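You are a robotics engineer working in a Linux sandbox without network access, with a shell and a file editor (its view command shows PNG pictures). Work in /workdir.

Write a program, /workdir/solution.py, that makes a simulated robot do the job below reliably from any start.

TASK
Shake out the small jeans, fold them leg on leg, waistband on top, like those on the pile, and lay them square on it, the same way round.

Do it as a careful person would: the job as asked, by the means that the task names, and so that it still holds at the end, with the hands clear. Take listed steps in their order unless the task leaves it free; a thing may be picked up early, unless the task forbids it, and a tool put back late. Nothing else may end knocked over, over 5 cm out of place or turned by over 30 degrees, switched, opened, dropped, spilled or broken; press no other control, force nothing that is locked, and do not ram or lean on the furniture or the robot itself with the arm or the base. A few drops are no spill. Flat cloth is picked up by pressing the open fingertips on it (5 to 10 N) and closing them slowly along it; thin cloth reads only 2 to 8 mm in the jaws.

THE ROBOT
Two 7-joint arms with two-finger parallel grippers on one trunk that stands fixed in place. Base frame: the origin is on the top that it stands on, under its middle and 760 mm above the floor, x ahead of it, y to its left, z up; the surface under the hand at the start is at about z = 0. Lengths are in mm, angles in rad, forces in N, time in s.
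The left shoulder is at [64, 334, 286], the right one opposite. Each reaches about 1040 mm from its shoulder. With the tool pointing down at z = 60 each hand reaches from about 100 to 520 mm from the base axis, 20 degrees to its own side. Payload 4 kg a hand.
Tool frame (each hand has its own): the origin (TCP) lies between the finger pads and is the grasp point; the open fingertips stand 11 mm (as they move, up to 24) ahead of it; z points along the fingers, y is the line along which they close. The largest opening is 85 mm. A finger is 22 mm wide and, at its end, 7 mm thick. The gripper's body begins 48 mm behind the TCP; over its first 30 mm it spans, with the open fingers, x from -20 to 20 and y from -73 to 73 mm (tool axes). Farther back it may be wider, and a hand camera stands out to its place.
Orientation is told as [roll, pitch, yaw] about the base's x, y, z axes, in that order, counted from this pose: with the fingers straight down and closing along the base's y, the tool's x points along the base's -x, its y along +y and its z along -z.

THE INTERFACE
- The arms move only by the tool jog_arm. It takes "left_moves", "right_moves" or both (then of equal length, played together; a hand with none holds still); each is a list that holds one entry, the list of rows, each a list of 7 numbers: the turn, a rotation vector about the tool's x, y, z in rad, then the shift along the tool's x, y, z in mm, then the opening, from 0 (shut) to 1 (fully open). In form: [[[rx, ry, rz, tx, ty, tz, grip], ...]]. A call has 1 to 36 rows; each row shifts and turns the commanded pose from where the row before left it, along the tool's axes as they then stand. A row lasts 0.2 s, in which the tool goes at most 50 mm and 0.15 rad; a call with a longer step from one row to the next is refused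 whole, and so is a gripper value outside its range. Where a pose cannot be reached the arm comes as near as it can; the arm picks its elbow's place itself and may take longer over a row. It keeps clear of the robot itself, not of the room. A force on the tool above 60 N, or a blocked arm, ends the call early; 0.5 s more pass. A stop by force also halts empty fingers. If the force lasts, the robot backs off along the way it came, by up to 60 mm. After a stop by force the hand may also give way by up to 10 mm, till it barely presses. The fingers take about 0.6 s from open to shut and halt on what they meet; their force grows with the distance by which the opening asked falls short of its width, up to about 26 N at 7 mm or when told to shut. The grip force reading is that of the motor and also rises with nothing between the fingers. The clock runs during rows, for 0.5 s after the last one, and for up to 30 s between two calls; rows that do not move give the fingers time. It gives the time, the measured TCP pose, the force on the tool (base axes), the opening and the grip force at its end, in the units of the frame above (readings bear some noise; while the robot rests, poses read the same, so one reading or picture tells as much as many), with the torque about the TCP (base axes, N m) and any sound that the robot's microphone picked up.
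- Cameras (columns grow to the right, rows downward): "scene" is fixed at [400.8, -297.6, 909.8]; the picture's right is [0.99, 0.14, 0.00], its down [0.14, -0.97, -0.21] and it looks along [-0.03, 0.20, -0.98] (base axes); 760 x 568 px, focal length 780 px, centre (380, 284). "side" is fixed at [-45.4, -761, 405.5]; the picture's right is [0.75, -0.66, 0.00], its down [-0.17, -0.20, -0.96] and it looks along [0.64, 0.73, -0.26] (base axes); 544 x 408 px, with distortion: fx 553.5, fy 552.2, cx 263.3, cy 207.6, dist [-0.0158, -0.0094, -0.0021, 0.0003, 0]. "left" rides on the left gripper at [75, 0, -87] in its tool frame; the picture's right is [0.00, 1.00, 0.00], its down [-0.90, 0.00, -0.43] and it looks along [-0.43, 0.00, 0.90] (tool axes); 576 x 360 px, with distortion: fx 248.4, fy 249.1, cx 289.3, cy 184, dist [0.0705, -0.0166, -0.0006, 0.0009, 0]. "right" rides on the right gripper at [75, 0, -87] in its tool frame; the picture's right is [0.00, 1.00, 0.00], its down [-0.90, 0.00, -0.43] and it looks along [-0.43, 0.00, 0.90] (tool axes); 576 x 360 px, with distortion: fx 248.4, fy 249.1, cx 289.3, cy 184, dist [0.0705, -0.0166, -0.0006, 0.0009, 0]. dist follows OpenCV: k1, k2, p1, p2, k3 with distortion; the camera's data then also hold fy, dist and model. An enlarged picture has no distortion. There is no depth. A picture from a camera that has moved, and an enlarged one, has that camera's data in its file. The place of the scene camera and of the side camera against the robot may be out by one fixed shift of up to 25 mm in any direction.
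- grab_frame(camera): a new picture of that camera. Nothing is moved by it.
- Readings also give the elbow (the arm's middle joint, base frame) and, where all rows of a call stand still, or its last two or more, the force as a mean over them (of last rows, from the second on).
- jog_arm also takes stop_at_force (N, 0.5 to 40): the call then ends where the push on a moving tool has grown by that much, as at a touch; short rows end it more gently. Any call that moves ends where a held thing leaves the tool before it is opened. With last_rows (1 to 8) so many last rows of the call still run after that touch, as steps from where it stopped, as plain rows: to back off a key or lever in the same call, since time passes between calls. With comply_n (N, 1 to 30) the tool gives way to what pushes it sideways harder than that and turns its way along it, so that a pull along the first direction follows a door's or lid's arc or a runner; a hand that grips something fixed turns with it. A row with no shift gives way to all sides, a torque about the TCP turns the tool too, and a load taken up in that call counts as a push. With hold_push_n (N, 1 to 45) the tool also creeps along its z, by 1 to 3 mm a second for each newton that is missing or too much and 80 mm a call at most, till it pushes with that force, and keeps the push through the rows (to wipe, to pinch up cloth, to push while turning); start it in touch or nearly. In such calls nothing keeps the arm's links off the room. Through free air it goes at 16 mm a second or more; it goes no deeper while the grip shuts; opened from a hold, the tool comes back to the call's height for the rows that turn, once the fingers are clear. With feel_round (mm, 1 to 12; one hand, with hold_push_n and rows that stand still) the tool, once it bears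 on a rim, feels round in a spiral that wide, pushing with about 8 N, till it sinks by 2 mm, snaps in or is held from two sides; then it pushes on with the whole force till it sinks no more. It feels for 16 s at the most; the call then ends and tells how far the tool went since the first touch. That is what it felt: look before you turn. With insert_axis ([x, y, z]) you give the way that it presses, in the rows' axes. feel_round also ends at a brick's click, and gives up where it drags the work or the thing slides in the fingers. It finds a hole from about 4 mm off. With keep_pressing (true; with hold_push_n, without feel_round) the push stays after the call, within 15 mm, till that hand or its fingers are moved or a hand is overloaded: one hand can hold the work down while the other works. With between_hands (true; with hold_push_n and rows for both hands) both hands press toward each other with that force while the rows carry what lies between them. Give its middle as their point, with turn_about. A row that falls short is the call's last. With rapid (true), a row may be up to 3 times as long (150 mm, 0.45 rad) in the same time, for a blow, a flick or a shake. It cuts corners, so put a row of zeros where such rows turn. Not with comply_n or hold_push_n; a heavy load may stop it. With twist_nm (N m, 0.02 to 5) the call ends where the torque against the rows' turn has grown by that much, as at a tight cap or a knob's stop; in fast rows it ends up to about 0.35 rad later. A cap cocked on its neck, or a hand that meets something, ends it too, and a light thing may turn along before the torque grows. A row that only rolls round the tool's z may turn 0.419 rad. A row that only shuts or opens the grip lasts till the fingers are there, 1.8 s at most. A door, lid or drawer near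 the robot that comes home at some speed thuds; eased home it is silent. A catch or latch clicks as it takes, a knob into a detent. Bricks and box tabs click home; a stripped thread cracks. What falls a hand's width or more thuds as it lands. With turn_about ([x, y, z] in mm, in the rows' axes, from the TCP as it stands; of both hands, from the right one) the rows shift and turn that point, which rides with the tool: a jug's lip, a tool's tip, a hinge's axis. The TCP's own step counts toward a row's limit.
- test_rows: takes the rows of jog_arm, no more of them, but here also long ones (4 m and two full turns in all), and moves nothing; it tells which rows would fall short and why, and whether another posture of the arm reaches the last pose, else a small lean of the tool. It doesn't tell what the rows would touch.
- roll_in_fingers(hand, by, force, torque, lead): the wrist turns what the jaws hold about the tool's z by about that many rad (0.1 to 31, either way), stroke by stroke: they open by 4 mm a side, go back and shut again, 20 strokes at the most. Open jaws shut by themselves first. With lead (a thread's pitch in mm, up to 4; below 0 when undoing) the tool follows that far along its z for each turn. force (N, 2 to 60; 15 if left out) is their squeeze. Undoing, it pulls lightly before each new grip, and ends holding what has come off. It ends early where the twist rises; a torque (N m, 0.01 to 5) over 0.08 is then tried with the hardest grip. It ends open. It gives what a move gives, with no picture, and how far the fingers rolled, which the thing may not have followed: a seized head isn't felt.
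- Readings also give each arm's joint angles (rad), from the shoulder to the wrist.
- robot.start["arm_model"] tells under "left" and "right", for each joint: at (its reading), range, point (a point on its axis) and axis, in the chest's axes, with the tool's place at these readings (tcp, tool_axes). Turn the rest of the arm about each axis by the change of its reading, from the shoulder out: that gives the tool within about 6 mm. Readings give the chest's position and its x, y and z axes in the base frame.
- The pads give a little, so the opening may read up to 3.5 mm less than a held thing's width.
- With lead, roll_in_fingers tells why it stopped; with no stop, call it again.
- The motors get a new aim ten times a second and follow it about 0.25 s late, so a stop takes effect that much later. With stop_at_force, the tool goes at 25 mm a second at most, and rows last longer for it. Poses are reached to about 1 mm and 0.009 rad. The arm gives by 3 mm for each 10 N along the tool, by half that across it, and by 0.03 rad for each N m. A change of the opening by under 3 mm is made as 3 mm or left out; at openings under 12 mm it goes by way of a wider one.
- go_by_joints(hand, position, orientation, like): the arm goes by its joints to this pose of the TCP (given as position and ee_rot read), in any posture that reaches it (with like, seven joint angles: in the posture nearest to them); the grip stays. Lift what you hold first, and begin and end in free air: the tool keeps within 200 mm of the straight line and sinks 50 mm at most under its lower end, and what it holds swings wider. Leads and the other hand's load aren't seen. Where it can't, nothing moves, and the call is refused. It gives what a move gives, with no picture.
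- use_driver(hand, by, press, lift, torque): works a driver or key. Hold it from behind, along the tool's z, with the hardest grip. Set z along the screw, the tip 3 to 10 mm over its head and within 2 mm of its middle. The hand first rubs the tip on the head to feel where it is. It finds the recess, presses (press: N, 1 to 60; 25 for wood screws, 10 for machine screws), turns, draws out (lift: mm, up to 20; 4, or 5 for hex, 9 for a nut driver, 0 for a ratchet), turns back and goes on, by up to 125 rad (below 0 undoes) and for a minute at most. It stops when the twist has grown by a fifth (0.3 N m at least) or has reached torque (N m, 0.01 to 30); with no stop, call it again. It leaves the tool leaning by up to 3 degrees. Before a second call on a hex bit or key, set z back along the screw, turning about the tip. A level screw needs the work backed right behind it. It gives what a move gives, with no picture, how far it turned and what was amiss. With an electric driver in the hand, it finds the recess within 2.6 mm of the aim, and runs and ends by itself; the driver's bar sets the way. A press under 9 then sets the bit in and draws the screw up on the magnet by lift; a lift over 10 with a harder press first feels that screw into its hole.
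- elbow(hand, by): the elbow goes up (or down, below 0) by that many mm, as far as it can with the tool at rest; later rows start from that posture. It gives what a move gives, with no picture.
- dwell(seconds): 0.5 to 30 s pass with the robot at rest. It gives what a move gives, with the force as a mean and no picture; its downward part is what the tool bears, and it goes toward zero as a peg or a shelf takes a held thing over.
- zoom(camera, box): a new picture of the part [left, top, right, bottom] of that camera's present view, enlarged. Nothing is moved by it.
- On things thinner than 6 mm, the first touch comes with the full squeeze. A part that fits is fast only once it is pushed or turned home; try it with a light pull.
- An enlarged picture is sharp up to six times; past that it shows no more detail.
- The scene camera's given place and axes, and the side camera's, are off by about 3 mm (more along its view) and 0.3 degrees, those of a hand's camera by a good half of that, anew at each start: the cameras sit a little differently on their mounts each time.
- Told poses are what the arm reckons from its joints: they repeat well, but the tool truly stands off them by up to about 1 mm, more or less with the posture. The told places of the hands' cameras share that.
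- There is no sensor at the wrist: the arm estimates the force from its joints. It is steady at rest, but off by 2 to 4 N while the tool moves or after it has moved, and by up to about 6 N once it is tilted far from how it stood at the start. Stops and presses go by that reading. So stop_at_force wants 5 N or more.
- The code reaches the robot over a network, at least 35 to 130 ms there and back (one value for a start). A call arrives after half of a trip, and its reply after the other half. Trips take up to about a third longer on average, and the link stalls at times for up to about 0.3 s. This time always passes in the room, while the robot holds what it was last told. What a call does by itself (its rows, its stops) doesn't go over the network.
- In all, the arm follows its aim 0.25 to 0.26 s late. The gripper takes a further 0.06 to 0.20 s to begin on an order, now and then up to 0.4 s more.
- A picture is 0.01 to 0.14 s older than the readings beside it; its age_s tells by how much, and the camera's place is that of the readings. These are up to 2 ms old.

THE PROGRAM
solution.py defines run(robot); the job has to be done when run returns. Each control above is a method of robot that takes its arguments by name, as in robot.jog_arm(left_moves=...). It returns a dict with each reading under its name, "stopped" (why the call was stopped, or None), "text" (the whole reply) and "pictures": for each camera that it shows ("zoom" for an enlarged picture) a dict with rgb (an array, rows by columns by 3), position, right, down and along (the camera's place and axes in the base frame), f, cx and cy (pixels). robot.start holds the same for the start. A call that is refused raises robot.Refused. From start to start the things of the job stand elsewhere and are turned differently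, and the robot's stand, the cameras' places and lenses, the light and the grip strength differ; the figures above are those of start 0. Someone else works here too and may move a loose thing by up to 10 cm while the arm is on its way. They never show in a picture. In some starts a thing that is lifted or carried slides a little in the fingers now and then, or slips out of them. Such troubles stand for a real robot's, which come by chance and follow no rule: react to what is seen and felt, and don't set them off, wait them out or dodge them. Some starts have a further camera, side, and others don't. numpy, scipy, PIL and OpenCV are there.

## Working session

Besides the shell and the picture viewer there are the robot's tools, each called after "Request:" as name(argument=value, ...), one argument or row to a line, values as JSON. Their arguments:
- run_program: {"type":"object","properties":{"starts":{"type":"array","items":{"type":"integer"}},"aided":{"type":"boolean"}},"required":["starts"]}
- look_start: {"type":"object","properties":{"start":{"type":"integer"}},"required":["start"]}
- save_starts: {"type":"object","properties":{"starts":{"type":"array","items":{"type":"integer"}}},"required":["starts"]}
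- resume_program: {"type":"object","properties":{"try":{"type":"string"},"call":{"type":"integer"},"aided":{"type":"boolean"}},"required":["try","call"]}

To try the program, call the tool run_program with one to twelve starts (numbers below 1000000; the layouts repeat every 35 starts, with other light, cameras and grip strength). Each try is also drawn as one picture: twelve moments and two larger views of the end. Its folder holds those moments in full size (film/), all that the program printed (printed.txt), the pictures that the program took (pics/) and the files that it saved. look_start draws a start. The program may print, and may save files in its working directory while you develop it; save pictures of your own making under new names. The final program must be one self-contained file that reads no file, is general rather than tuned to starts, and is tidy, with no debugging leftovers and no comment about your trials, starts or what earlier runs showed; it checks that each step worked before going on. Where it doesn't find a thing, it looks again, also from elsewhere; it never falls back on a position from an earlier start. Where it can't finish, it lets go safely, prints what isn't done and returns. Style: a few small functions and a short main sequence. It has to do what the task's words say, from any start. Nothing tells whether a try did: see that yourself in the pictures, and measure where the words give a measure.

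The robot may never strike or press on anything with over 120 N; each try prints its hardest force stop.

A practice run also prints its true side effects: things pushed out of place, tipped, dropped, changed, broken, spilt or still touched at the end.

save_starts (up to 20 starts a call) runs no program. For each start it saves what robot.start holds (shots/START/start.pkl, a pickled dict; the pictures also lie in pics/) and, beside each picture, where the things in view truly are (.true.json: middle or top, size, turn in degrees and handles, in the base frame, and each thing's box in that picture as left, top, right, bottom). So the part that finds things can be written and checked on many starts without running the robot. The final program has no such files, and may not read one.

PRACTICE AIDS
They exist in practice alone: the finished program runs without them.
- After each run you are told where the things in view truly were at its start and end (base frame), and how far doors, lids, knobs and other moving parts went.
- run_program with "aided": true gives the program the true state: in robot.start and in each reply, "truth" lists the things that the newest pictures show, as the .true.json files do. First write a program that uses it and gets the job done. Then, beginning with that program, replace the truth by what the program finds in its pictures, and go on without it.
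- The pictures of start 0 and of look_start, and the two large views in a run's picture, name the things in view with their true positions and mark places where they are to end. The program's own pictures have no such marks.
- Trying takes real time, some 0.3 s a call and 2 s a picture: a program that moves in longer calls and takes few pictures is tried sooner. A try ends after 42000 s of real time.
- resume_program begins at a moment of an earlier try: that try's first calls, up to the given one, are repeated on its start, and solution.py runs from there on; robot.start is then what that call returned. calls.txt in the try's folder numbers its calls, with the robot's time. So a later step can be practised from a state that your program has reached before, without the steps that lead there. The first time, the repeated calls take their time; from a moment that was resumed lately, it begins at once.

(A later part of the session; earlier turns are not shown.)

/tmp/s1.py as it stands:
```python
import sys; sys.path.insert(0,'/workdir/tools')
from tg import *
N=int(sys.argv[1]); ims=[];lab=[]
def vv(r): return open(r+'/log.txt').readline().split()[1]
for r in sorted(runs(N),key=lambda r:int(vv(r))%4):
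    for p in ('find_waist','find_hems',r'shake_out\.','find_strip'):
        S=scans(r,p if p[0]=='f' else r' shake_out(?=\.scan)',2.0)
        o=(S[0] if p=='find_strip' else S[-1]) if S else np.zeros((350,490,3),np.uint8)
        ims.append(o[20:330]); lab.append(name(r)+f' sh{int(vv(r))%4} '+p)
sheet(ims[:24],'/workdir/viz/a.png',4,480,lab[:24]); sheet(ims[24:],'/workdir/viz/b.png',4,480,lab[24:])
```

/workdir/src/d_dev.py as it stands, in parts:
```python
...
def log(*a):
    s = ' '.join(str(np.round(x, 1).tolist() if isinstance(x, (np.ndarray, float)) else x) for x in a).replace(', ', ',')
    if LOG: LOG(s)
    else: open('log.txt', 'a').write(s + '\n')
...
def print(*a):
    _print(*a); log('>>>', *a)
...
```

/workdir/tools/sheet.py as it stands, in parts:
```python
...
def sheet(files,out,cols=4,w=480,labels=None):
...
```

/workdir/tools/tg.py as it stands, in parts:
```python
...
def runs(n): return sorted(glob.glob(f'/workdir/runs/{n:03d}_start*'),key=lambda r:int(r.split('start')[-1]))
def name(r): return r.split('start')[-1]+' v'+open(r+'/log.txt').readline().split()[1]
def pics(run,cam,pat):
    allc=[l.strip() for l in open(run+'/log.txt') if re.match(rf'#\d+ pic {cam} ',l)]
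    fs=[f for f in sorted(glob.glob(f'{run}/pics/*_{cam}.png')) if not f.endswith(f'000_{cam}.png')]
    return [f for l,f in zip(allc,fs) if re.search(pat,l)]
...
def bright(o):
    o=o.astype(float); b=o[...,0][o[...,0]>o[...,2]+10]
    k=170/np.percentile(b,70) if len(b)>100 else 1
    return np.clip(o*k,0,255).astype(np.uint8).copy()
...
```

View /workdir/viz/c.png

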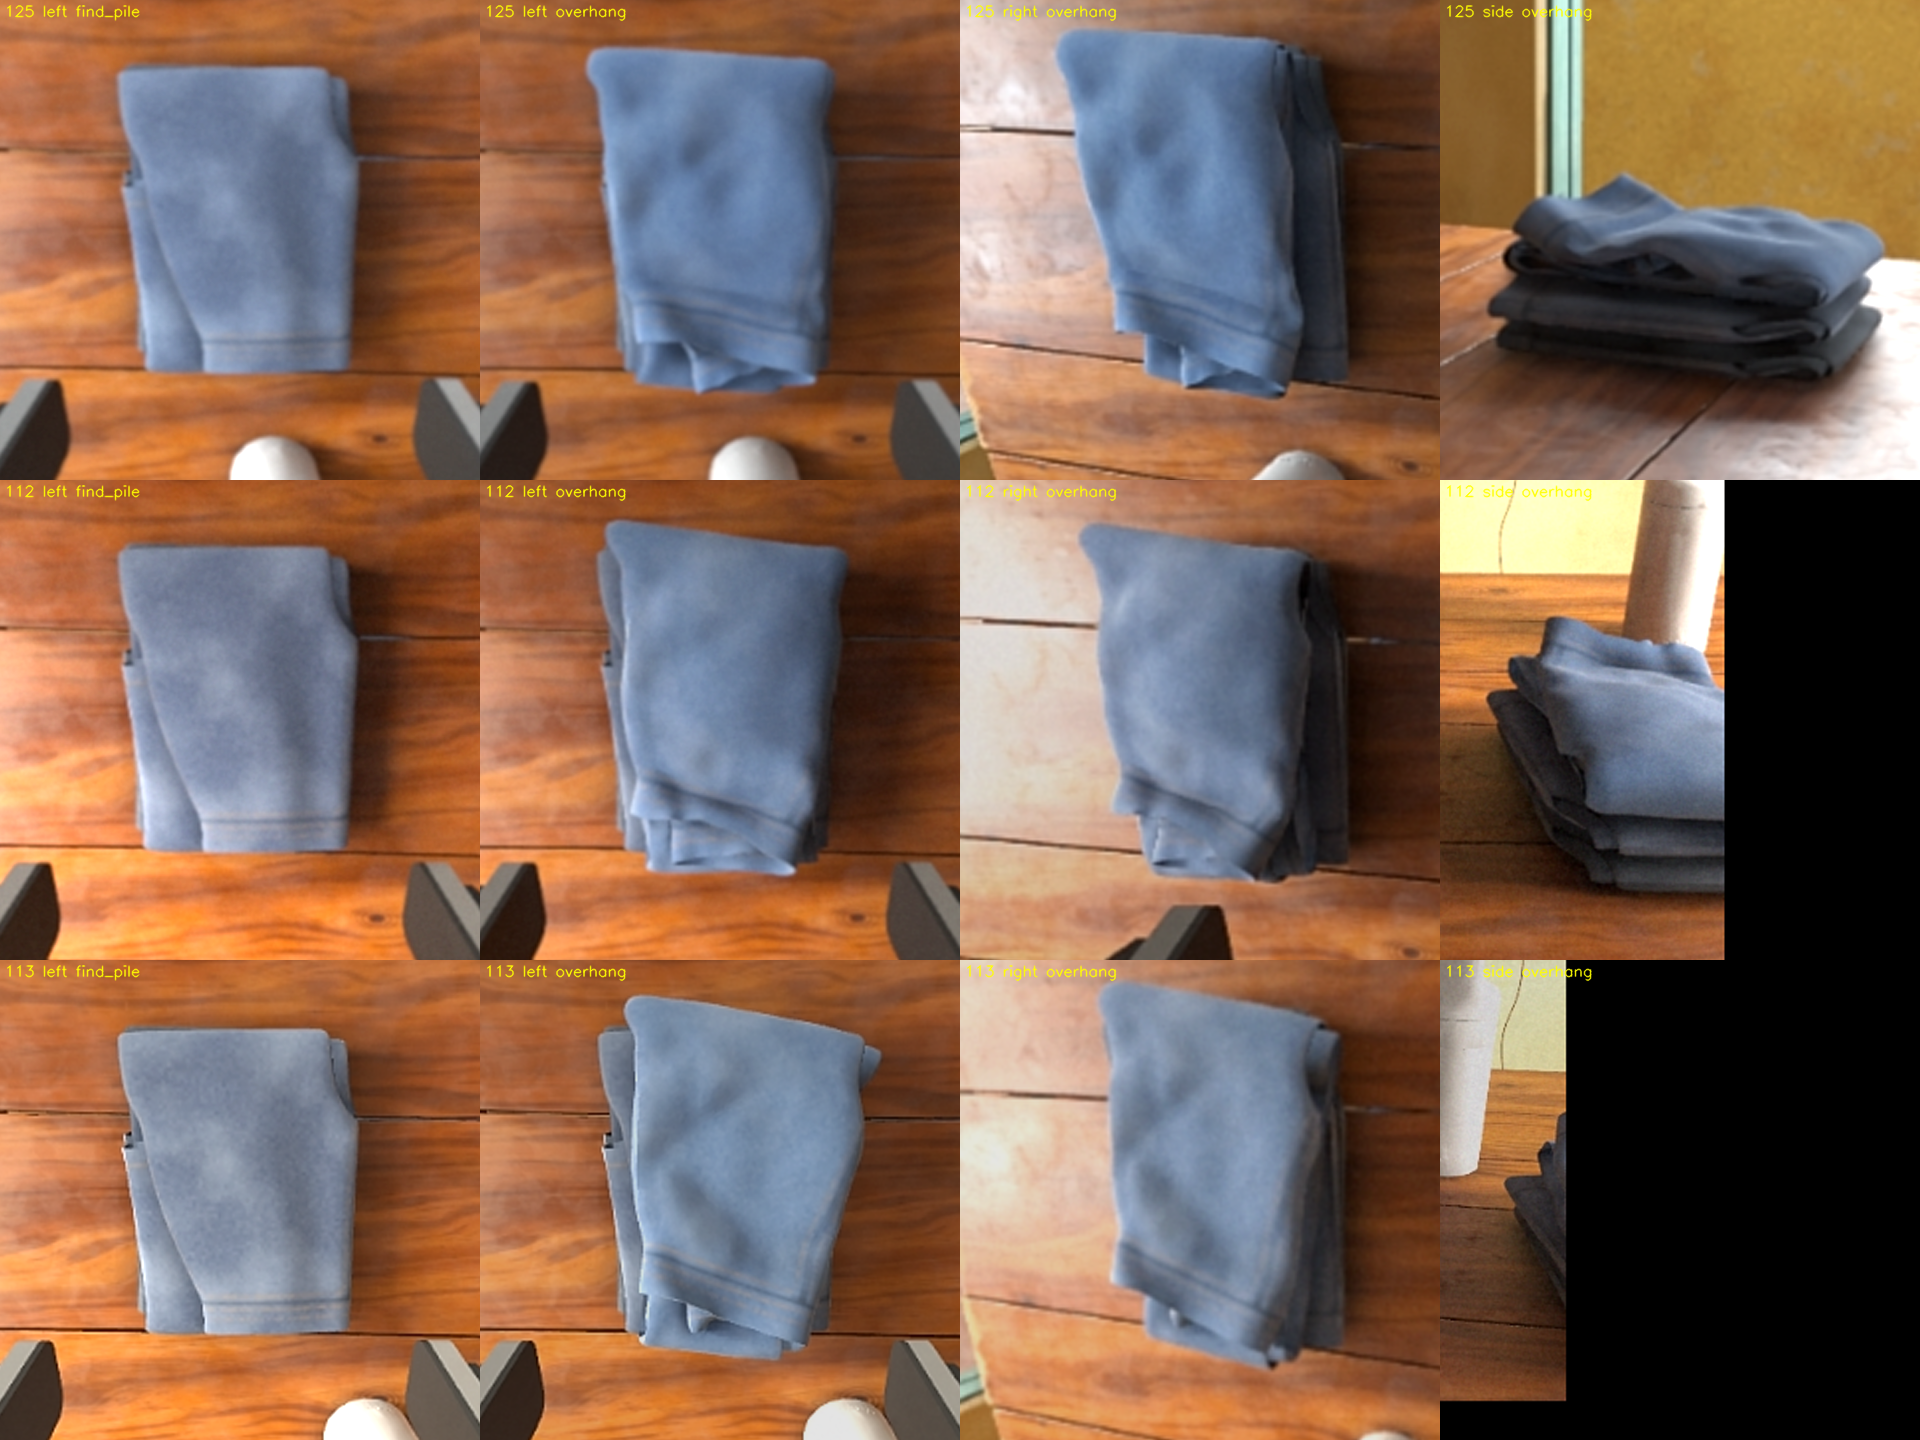

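View /workdir/viz/a.png

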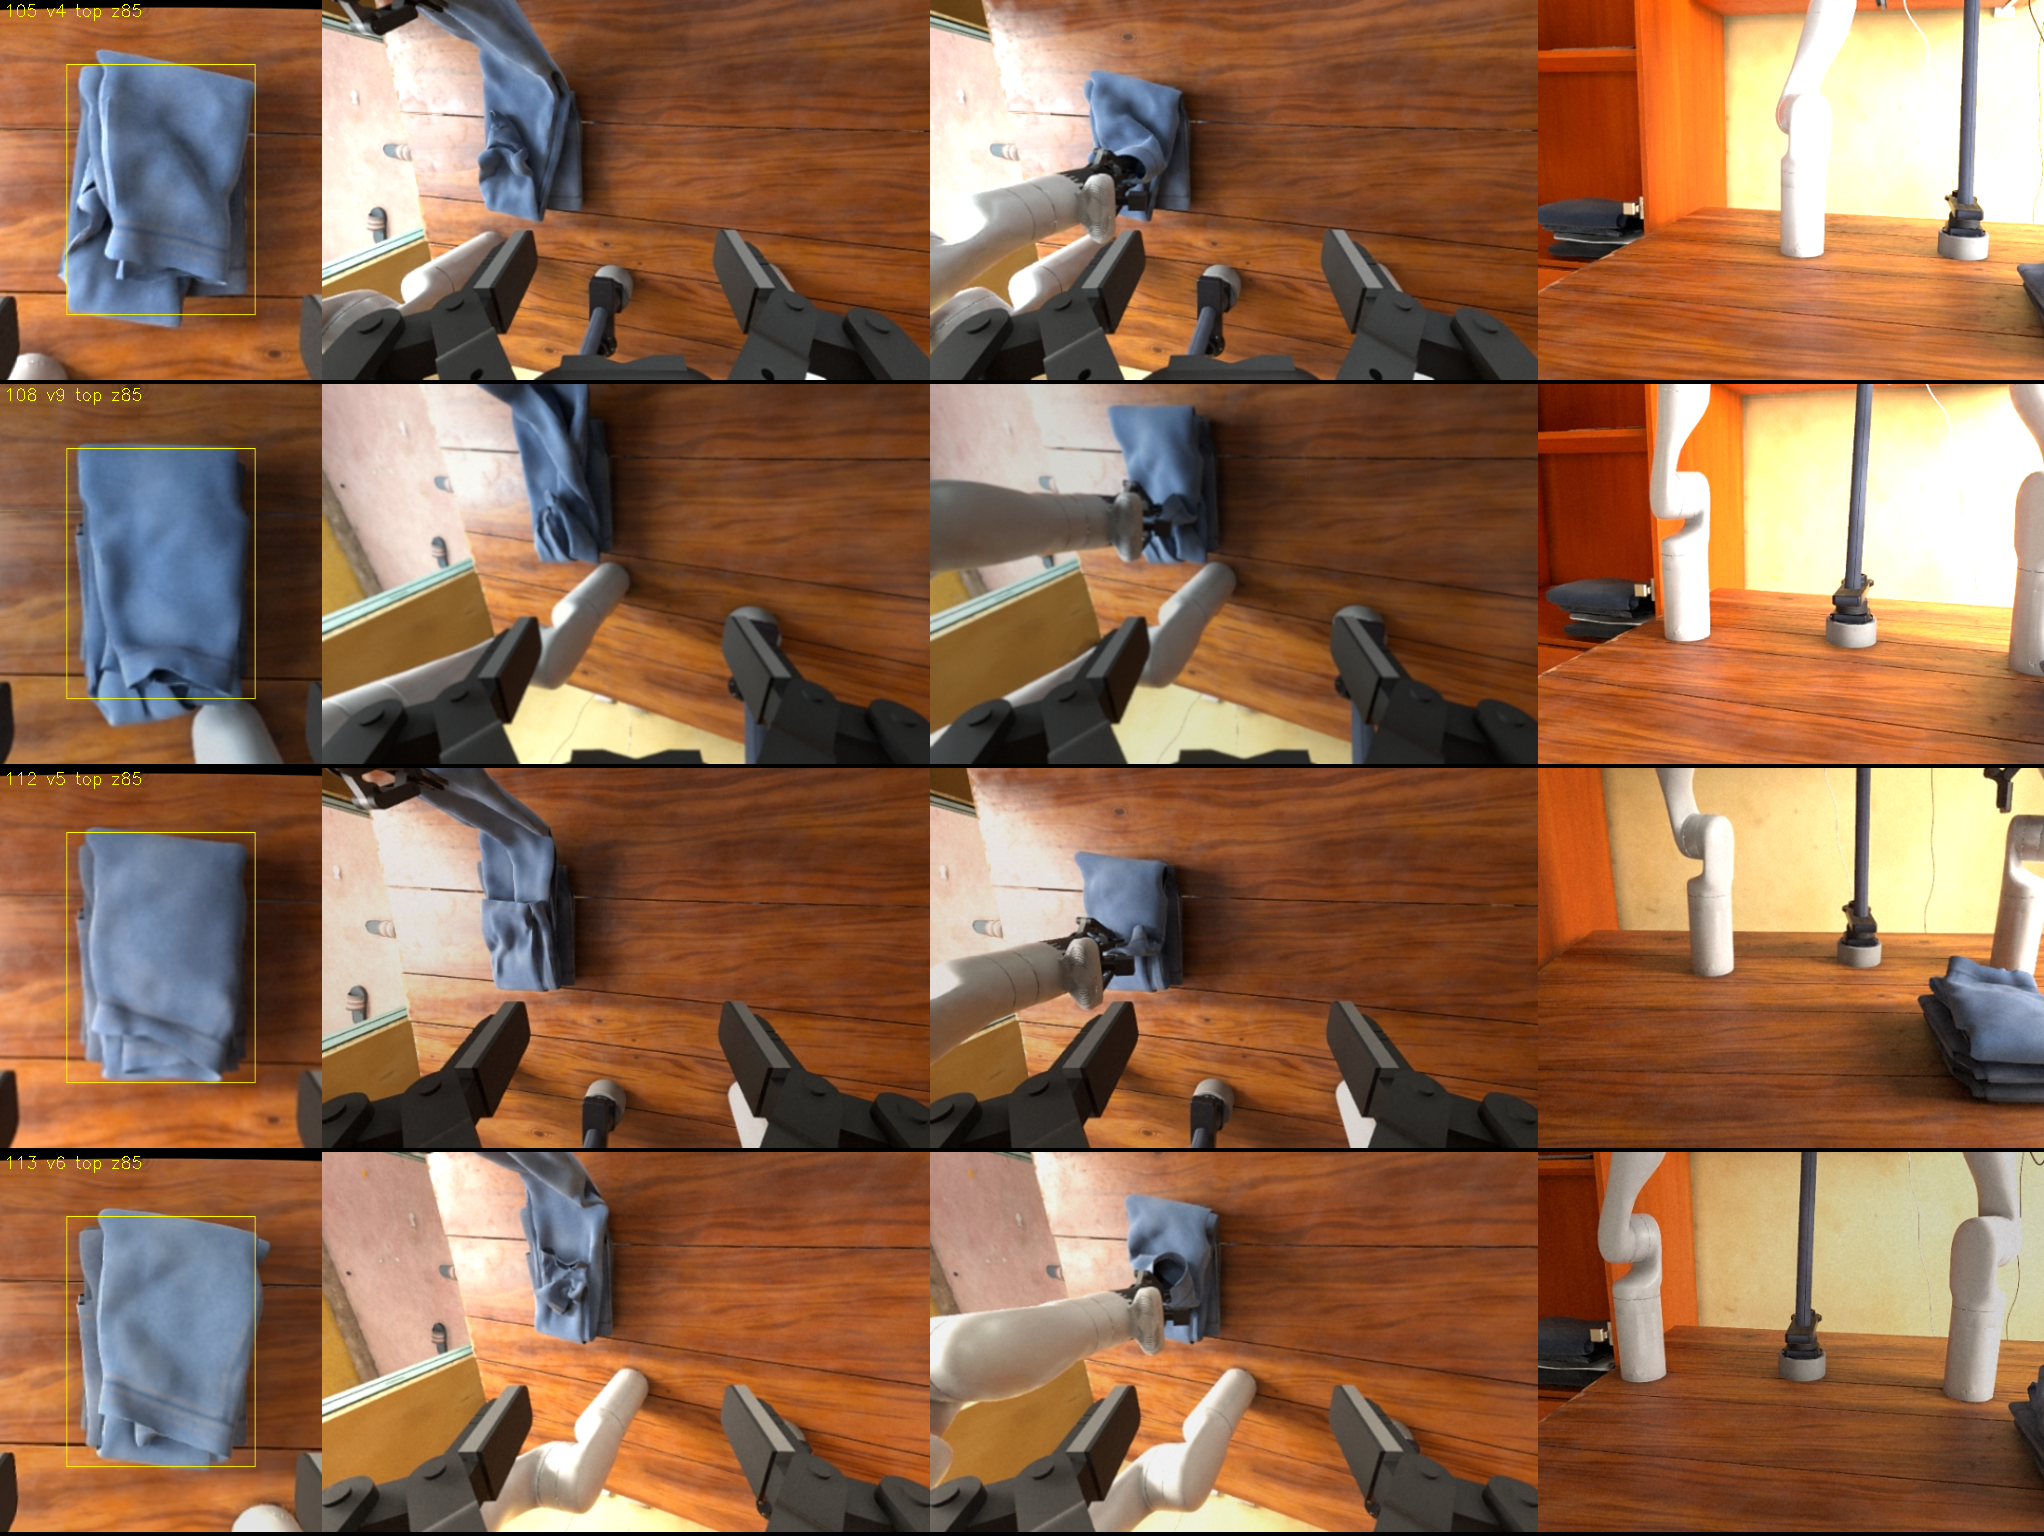

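```bash
cd /workdir; sed -E 's/ (F|E|q)\[[^]]*\]//g' runs/012_start125/log.txt | grep -v ' pic ' | cut -c1-210 | sed -n '28,130p'
```

```text
#29 [60.3/1138] open_waist.move s0 l:[414,-174,41] w8.7 L[0,0] Y8 r:[413,-419,857] w8.4 L[61,-43] Y0 
#30 [62.7/1227] open_waist.move s0 l:[414,-114,211] w8.7 L[0,0] Y8 r:[540,-231,770] w8.4 L[67,-24] Y0 
#31 [66.0/1346] open_waist.shake_and_lay.move s1 l:[529,296,746] w8.7 L[51,-8] Y0 r:[268,295,748] w8.0 L[20,62] Y0 
   crowd 0.0
#32 [82.2/1856] open_waist.shake_and_lay.shake s0 l:[530,295,744] w8.7 L[51,-8] Y0 r:[269,293,748] w8.0 L[20,62] Y0 
    T {'centre': [389,313,470],'top_z': 775,'own_corners': [[219,271,739],[532,298,746],[491,361,110],[256,357,153]],'lies_open': 0.14,'neck': [363,334,122]}
#34 [86.9/2021] open_waist.shake_and_lay.move s0 l:[530,-126,333] w8.7 L[10,-5] Y0 r:[268,-126,333] w8.0 L[-4,26] Y0 
#35 [90.6/2135] open_waist.shake_and_lay.raise_elbow s0 l:[530,-126,333] w8.7 L[10,-5] Y0 r:[268,-126,333] w8.0 L[-3,26] Y-0  !!right hand out of reach,approached as far as the arm can:row 1
#36 [94.6/2277] open_waist.shake_and_lay.move s1 l:[529,-435,15] w8.7 L[20,-31] Y0 r:[271,-433,11] w8.0 L[-4,12] Y-0 
#37 [95.6/2321] open_waist.shake_and_lay.raise_elbow s0 l:[529,-435,15] w8.7 L[20,-31] Y0 r:[270,-433,12] w8.0 L[-4,12] Y-0  !!right hand out of reach,approached as far as the arm can:row 1
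#38 [96.9/2365] open_waist.release s0 l:[531,-437,13] w51.7 L[20,-31] Y0 r:[270,-433,7] w50.2 L[-4,11] Y0 
#39 [98.3/2393] open_waist.release.lift_clear.move s0 l:[533,-440,113] w85.1 L[21,-32] Y0 r:[269,-431,110] w85.1 L[-4,12] Y0 
#40 [102.9/2411] shake_out.find_waist.scan.swing s0 l:[379,115,450] w85.1 L[10,0] Y-0 r:[270,-433,120] w85.1 L[-4,12] Y0 
#41 [110.8/2431] shake_out.find_waist.scan.swing s0 l:[379,115,450] w85.1 L[10,0] Y-0 r:[379,-375,450] w85.1 L[10,0] Y-0 
    T {'centre': [390,-175,10],'top_z': 47,'own_corners': [[217,-458,13],[529,-437,27],[506,161,15],[259,145,26]],'lies_open': 0.69,'neck': [374,163,2]}
   = find_waist {'right':(([297.99,170.30]),([0.03,-0.99])),'left':(([474.00,171.69]),([0.03,-0.99]))}
#44 [114.3/2442] shake_out.pinch.touch.move s0 l:[475,135,114] w50.5 L[0,0] Y2 r:[301,134,114] w50.2 L[0,0] Y2 
#45 [116.3/2470] shake_out.pinch.touch.move s0 l:[475,138,5] w50.5 L[0,0] Y2 r:[298,136,6] w50.2 L[0,0] Y2 
#46 [117.7/2504] shake_out.pinch.touch.rest s0 l:[476,136,3] w50.9 L[0,-1] Y2 r:[298,137,2] w50.5 L[0,-1] Y2 
#47 [126.3/2751] shake_out.pinch s0 l:[476,135,7] w7.6 L[0,0] Y2 r:[300,136,6] w12.9 L[0,0] Y2 
#48 [127.2/2775] shake_out.move s0 l:[475,138,39] w7.2 L[0,0] Y2 r:[298,136,38] w12.9 L[0,0] Y2 
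#49 [130.1/2855] shake_out.shake_and_lay.move s1 l:[487,297,745] w7.2 L[48,-8] Y-0 r:[314,299,744] w9.5 L[7,67] Y-0 
   crowd 1.4
#50 [146.2/3250] shake_out.shake_and_lay.shake s0 l:[486,296,745] w7.2 L[48,-9] Y-0 r:[313,298,745] w9.5 L[7,67] Y0 
    T {'centre': [411,278,420],'top_z': 775,'own_corners': [[302,221,65],[514,230,100],[496,306,775],[303,318,745]],'lies_open': 0.15,'neck': [417,340,693]}
#52 [150.3/3355] shake_out.shake_and_lay.move s1 l:[487,-127,333] w7.2 L[5,-4] Y0 r:[312,-128,332] w9.9 L[2,28] Y-0 
#53 [153.2/3443] shake_out.shake_and_lay.move s1 l:[487,-433,12] w6.8 L[14,-29] Y0 r:[313,-433,11] w9.9 L[3,14] Y-0 
#54 [154.5/3481] shake_out.release s0 l:[488,-436,11] w51.7 L[14,-29] Y0 r:[313,-432,9] w50.2 L[3,14] Y-0 
#55 [156.7/3516] shake_out.release.lift_clear.move s0 l:[489,-438,110] w85.1 L[15,-30] Y0 r:[313,-431,112] w85.1 L[3,14] Y-0 
#56 [161.1/3528] shake_out.lay_by_hems.find_hems.scan.swing s0 l:[379,114,450] w85.1 L[10,0] Y0 r:[312,-433,121] w85.1 L[3,14] Y-0 
#57 [165.2/3539] shake_out.lay_by_hems.find_hems.scan.swing s0 l:[379,114,450] w85.1 L[10,0] Y0 r:[380,-374,450] w85.1 L[10,0] Y0 
    T {'centre': [396,-133,9],'top_z': 55,'own_corners': [[288,227,9],[519,158,9],[514,-465,20],[277,-446,24]],'lies_open': 0.78,'neck': [391,-446,15]}
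   = find_hems {'left':(([526.48,182.58]),([-0.21,-0.97])),'right':(([336.33,225.54]),([-0.04,-0.99]))}
#60 [168.9/3553] shake_out.lay_by_hems.pinch.touch.move s1 l:[518,149,114] w50.5 L[0,0] Y-12 r:[336,191,115] w50.9 L[0,0] Y-2 
#61 [170.2/3566] shake_out.lay_by_hems.pinch.touch.move s0 l:[520,149,7] w50.5 L[0,0] Y-12 r:[335,191,6] w50.9 L[0,0] Y-2 
#62 [172.2/3618] shake_out.lay_by_hems.pinch.touch.rest s0 l:[520,149,5] w51.3 L[0,0] Y-13 r:[335,193,3] w50.5 L[1,1] Y-2 
#63 [181.0/3932] shake_out.lay_by_hems.pinch s0 l:[520,148,9] w7.6 L[0,0] Y-12 r:[335,193,6] w4.6 L[0,1] Y-2 
#64 [183.1/4008] shake_out.lay_by_hems.move s0 l:[520,150,41] w7.2 L[0,0] Y-12 r:[335,191,39] w4.2 L[0,0] Y-2 
#65 [186.1/4105] shake_out.lay_by_hems.shake_and_lay.move s1 l:[505,293,745] w7.2 L[49,-5] Y-1 r:[295,297,745] w4.2 L[6,67] Y-0 
   crowd 0.0
#66 [201.8/4515] shake_out.lay_by_hems.shake_and_lay.shake s0 l:[505,292,746] w7.2 L[50,-5] Y-1 r:[294,297,745] w4.2 L[6,67] Y-0 
    T {'centre': [413,303,436],'top_z': 774,'own_corners': [[260,320,763],[503,294,747],[559,288,97],[309,302,76]],'lies_open': 0.08,'neck': [435,296,81]}
#68 [206.5/4650] shake_out.lay_by_hems.shake_and_lay.move s0 l:[505,-127,334] w7.2 L[8,-4] Y0 r:[295,-128,335] w4.2 L[0,28] Y0 
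#69 [209.4/4735] shake_out.lay_by_hems.shake_and_lay.move s1 l:[505,-436,15] w7.2 L[18,-29] Y0 r:[295,-437,14] w4.2 L[-2,11] Y-0 
    T {'centre': [412,-145,6],'top_z': 38,'own_corners': [[285,-407,30],[503,-432,17],[558,197,10],[300,205,21]],'lies_open': 0.88,'neck': [424,206,2]}
#72 [211.1/4787] shake_out.lay_by_hems.stroke_out s0 l:[505,-436,14] w14.4 L[18,-29] Y-0 r:[294,-437,13] w14.1 L[-2,11] Y-0 
#73 [213.5/4843] shake_out.lay_by_hems.stroke_out.move s1 l:[506,-488,25] w39.5 L[23,-38] Y-0 r:[293,-489,16] w39.9 L[-2,11] Y-0 
#74 [215.5/4883] shake_out.lay_by_hems.stroke_out.lift_clear.move s0 l:[509,-495,127] w84.7 L[23,-39] Y0 r:[293,-486,117] w85.1 L[-2,11] Y-0 
#75 [219.5/4901] shake_out.scan.swing s0 l:[379,115,451] w84.7 L[10,0] Y-0 r:[293,-489,128] w85.1 L[-2,11] Y-0 
#76 [222.4/4911] shake_out.scan.swing s0 l:[379,115,451] w84.7 L[10,0] Y-0 r:[379,-375,450] w85.1 L[10,0] Y-0 
    T {'centre': [412,-149,6],'top_z': 36,'own_corners': [[256,-480,31],[509,-485,15],[558,197,10],[300,205,21]],'lies_open': 0.92,'neck': [424,206,2]}
   flat 746.5 [277.8,333.4,356.2,294.4,265.4,254.2,226.4] 82.0
   flat 745.4 [279.0,334.2,356.6,294.4,265.8,254.0,226.8] 82.0
   = find_fold {'left':(([588.66,104.72]),([266.28,150.03])),'right':(([545.84,-473.06]),([246.79,-429.01]))}
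#81 [226.2/4925] fold_legs.pinch.touch.move s0 l:[583,107,114] w44.1 L[0,0] Y-98 r:[541,-472,116] w44.1 L[0,0] Y-98 
#82 [228.2/4953] fold_legs.pinch.touch.move s0 l:[583,105,7] w44.1 L[0,0] Y-98 r:[541,-472,5] w44.1 L[0,0] Y-98 
#83 [229.6/4981] fold_legs.pinch.touch.rest s0 l:[584,105,3] w44.8 L[0,0] Y-98 r:[542,-472,2] w44.5 L[0,0] Y-98 
#84 [236.8/5179] fold_legs.pinch s0 l:[567,106,6] w6.5 L[0,0] Y-98 r:[526,-470,5] w6.5 L[0,0] Y-98 
#85 [238.9/5233] fold_legs.move s0 l:[566,108,39] w2.3 L[0,0] Y-98 r:[523,-469,38] w3.0 L[0,0] Y-98 
#86 [242.1/5320] fold_legs.move s0 l:[287,147,19] w2.3 L[-4,3] Y-98 r:[268,-433,17] w3.0 L[-8,4] Y-98 
    T {'centre': [317,-131,10],'top_z': 42,'own_corners': [[247,-486,20],[259,-458,16],[322,228,36],[288,209,15]],'lies_open': 0.49,'neck': [413,215,2]}
#89 [243.4/5358] fold_legs.stroke_out s0 l:[287,147,19] w13.7 L[-4,3] Y-98 r:[269,-433,17] w14.4 L[-8,4] Y-98 
#90 [244.9/5395] fold_legs.stroke_out.move s0 l:[246,154,19] w40.7 L[-6,4] Y-98 r:[228,-426,20] w40.3 L[-11,6] Y-98 
#91 [246.2/5423] fold_legs.stroke_out.lift_clear.move s0 l:[245,153,120] w85.1 L[-6,5] Y-98 r:[226,-426,120] w85.1 L[-11,6] Y-99 
#92 [249.7/5434] follow_pile.swing s0 l:[320,365,360] w85.1 L[10,0] Y-0 r:[229,-427,131] w85.1 L[-12,6] Y-99 
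    T {'centre': [318,-131,9],'top_z': 37,'own_corners': [[245,-488,16],[257,-462,11],[328,228,33],[289,208,16]],'lies_open': 0.5,'neck': [413,216,2]}
   = pile_in Pile(centre=([326.,366.]),along=([1.00e+00,-1.22e-16]),half=([130.,98.]))
#94 [253.9/5448] lift_strip.find_strip.scan.swing s0 l:[379,116,449] w85.1 L[10,0] Y0 r:[229,-427,131] w85.1 L[-12,6] Y-99 
#95 [258.2/5461] lift_strip.find_strip.scan.swing s0 l:[379,116,450] w85.1 L[10,0] Y-0 r:[379,-374,450] w85.1 L[10,0] Y0 
   strip 193.0 [[-78.1,-90.8,-101.2,-104.6,-110.3,-103.7,-87.1,-80.5,-76.0],[69.7,78.2,79.9,71.1,71.1,69.8,68.2,65.2,59.8]]
   = find_strip Strip(waist=([367.45,228.41]),hem=([288.29,-494.92]),slant=(0.0),bulge=(-15.94))
#98 [261.0/5471] lift_strip.pinch.touch.move s0 l:[364,187,116] w63.8 L[-3,1] Y-6 r:[296,-453,114] w64.2 L[-27,3] Y-6 
#99 [262.2/5485] lift_strip.pinch.touch.move s0 l:[363,186,10] w63.8 L[-3,1] Y-6 r:[292,-453,14] w64.2 L[-27,3] Y-6 
#100 [263.7/5520] lift_strip.pinch.touch.rest s0 l:[363,187,6] w64.2 L[-3,0] Y-6 r:[290,-452,8] w65.7 L[-27,4] Y-6 
#101 [266.7/5632] lift_strip.pinch s0 l:[361,158,13] w10.6 L[-2,0] Y-6 r:[296,-425,16] w8.4 L[-27,3] Y-6 
#102 [269.3/5733] lift_strip.move s0 l:[344,9,203] w10.3 L[-3,0] Y-6 r:[308,-275,207] w8.0 L[-27,3] Y-6 
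    T {'centre': [318,-130,90],'top_z': 245,'own_corners': [[287,-314,218],[281,-291,214],[330,42,225],[312,59,205]],'lies_open': 0.28,'neck': [402,65,210]}
   = denim_at np.True_
    T {'centre': [318,-130,90],'top_z': 245,'own_corners': [[287,-314,218],[281,-291,214],[330,42,225],[312,59,204]],'lies_open': 0.27,'neck': [403,65,210]}
   = denim_at np.False_
#105 [271.6/5821] lift_strip.move s0 l:[360,158,23] w10.3 L[-3,0] Y-6 r:[292,-424,25] w8.0 L[-27,3] Y-6 
>>> Pinching again: the fingers have not caught all layers
    T {'centre': [317,-131,11],'top_z': 62,'own_corners': [[268,-464,31],[264,-441,31],[345,191,44],[298,201,26]],'lies_open': 0.47,'neck': [412,209,16]}
    T {'centre': [317,-131,11],'top_z': 62,'own_corners': [[268,-464,31],[265,-441,31],[345,191,44],[298,201,26]],'lies_open': 0.47,'neck': [412,209,16]}
#108 [273.4/5883] lift_strip.stroke_out s0 l:[360,158,23] w14.8 L[-3,0] Y-6 r:[293,-424,25] w14.4 L[-27,3] Y-6 
#109 [275.1/5930] lift_strip.stroke_out.move s0 l:[367,219,21] w44.8 L[-3,0] Y-6 r:[285,-484,22] w45.6 L[-27,3] Y-6 
#110 [276.4/5957] lift_strip.stroke_out.lift_clear.move s0 l:[366,219,123] w84.7 L[-2,1] Y-6 r:[282,-484,126] w85.1 L[-27,3] Y-6 
#111 [279.6/5967] lift_strip.find_strip.scan.swing s0 l:[378,116,450] w84.7 L[10,0] Y-0 r:[287,-484,135] w85.1 L[-27,3] Y-6 
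#112 [282.1/5975] lift_strip.find_strip.scan.swing s0 l:[379,116,450] w84.7 L[10,0] Y-0 r:[379,-374,450] w85.1 L[10,0] Y-0 
    T {'centre': [318,-131,9],'top_z': 34,'own_corners': [[247,-482,11],[256,-456,13],[331,229,22],[292,209,16]],'lies_open': 0.49,'neck': [419,212,1]}
   strip 197.8 [[-76.7,-89.6,-102.6,-104.3,-111.3,-104.3,-89.5,-82.3,-75.4],[73.1,76.0,82.5,72.8,74.7,69.7,66.5,64.6,58.5]]
   = find_strip Strip(waist=([370.16,230.33]),hem=([285.65,-497.11]),slant=(0.0),bulge=(-16.40))
#115 [284.8/5984] lift_strip.pinch.touch.move s0 l:[364,184,113] w72.6 L[-3,0] Y-7 r:[294,-452,112] w72.6 L[-27,3] Y-7 
#116 [286.2/5997] lift_strip.pinch.touch.move s0 l:[365,185,11] w72.6 L[-3,0] Y-7 r:[290,-451,15] w72.6 L[-27,3] Y-7 
#117 [287.6/6043] lift_strip.pinch.touch.rest s0 l:[365,184,5] w73.3 L[-3,0] Y-7 r:[287,-450,7] w73.7 L[-26,3] Y-7 
#118 [290.9/6188] lift_strip.pinch s0 l:[361,153,14] w8.0 L[-3,0] Y-7 r:[294,-420,16] w9.1 L[-27,3] Y-7 
#119 [293.5/6294] lift_strip.move s0 l:[343,3,202] w7.6 L[-3,0] Y-7 r:[306,-269,207] w8.4 L[-27,3] Y-7 
    T {'centre': [317,-129,95],'top_z': 248,'own_corners': [[287,-305,204],[280,-282,215],[334,34,220],[314,56,207]],'lies_open': 0.27,'neck': [400,61,213]}
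   = denim_at np.True_
    T {'centre': [317,-129,95],'top_z': 248,'own_corners': [[287,-305,204],[280,-282,215],[334,34,220],[315,56,207]],'lies_open': 0.26,'neck': [400,61,213]}
   = denim_at np.False_
#122 [295.6/6372] lift_strip.move s0 l:[361,152,20] w7.6 L[-3,0] Y-6 r:[291,-420,23] w8.7 L[-27,3] Y-7 
>>> Pinching again: the fingers have not caught all layers
```

```bash
cd /workdir; python3 /tmp/s1.py 12
```

```text
(no output)
```

View /workdir/viz/a.png

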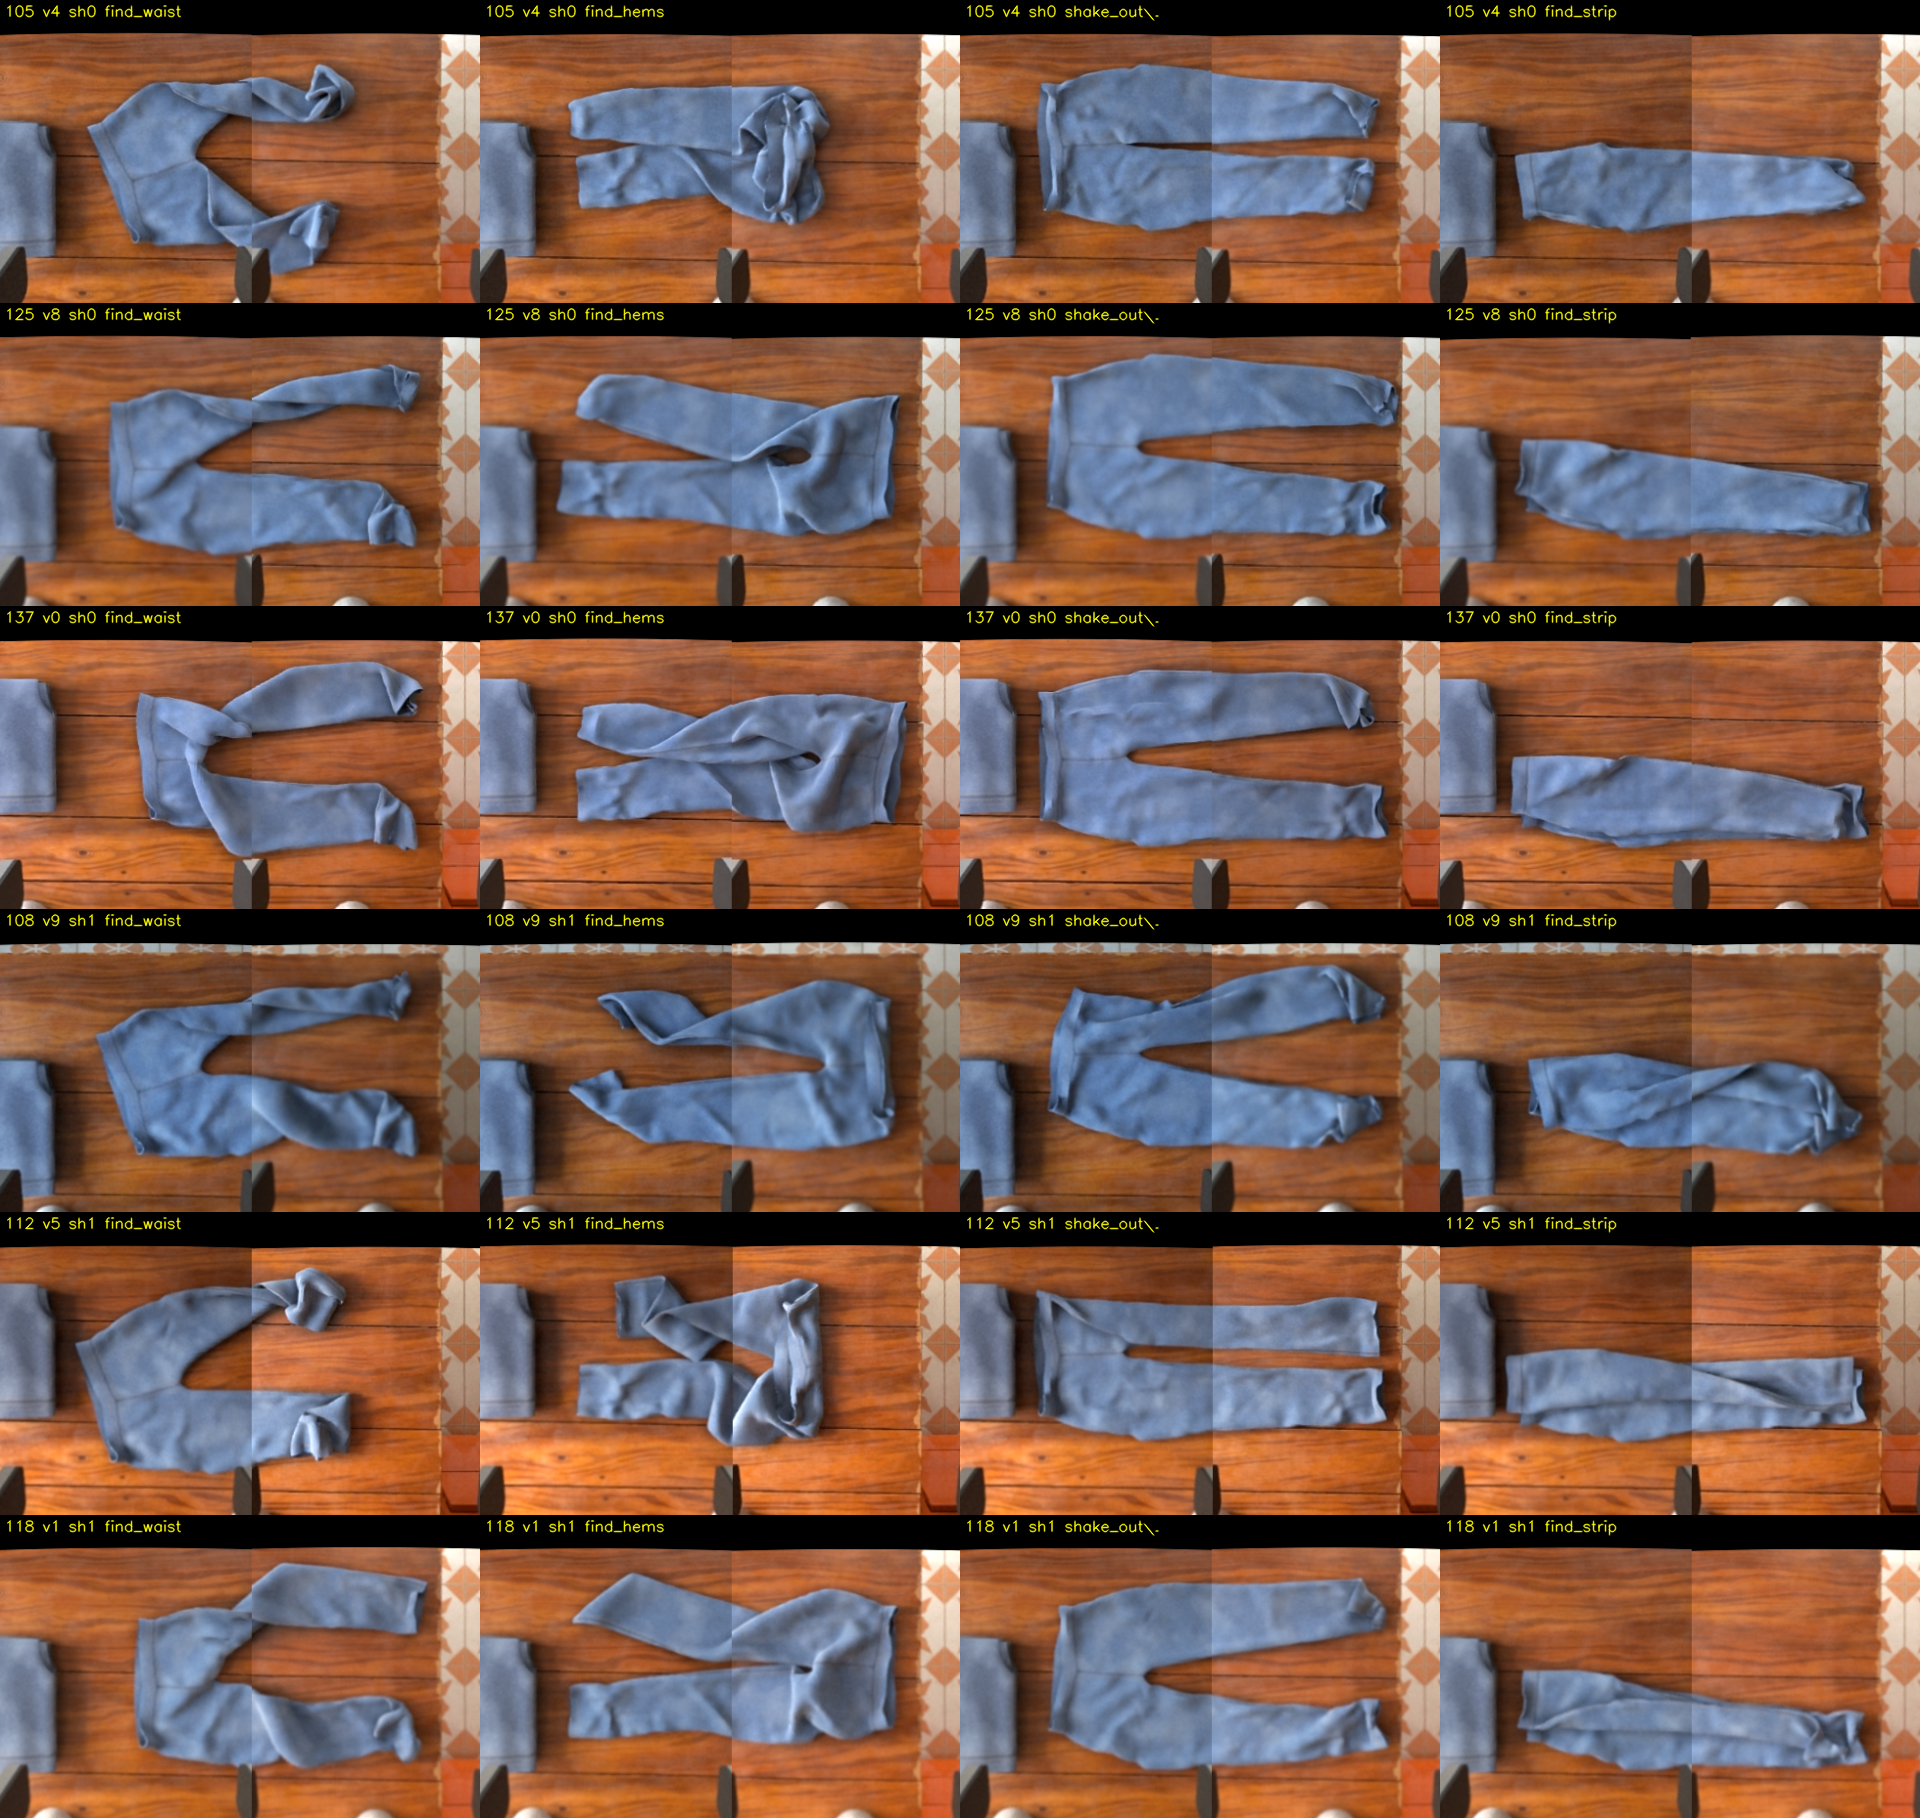

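```bash
cd /workdir; python3 /tmp/s6.py 12; cp viz/a.png viz/c.png; cat > /tmp/s8.py <<'E'
import sys; sys.path.insert(0,'/workdir/tools')
from tg import *
N=int(sys.argv[1]); ims=[];lab=[]
for r in runs(N):
    L=open(r+'/log.txt').read()
    d=re.findall(r'denim_at np\.(\w)',L)
    for k,(a,b) in enumerate(zip(pics(r,'left',' lift_strip$'),pics(r,'right',' lift_strip$'))):
        ims+=[bright(cv2.imread(a)),bright(cv2.imread(b))]; lab+=[name(r)+f' L{k} {d[2*k]}',f'R{k} {d[2*k+1]}']
print(len(ims)); sheet(ims,'/workdir/viz/a.png',6,330,lab)
E
python3 /tmp/s8.py 12
```

```text
16
36
```

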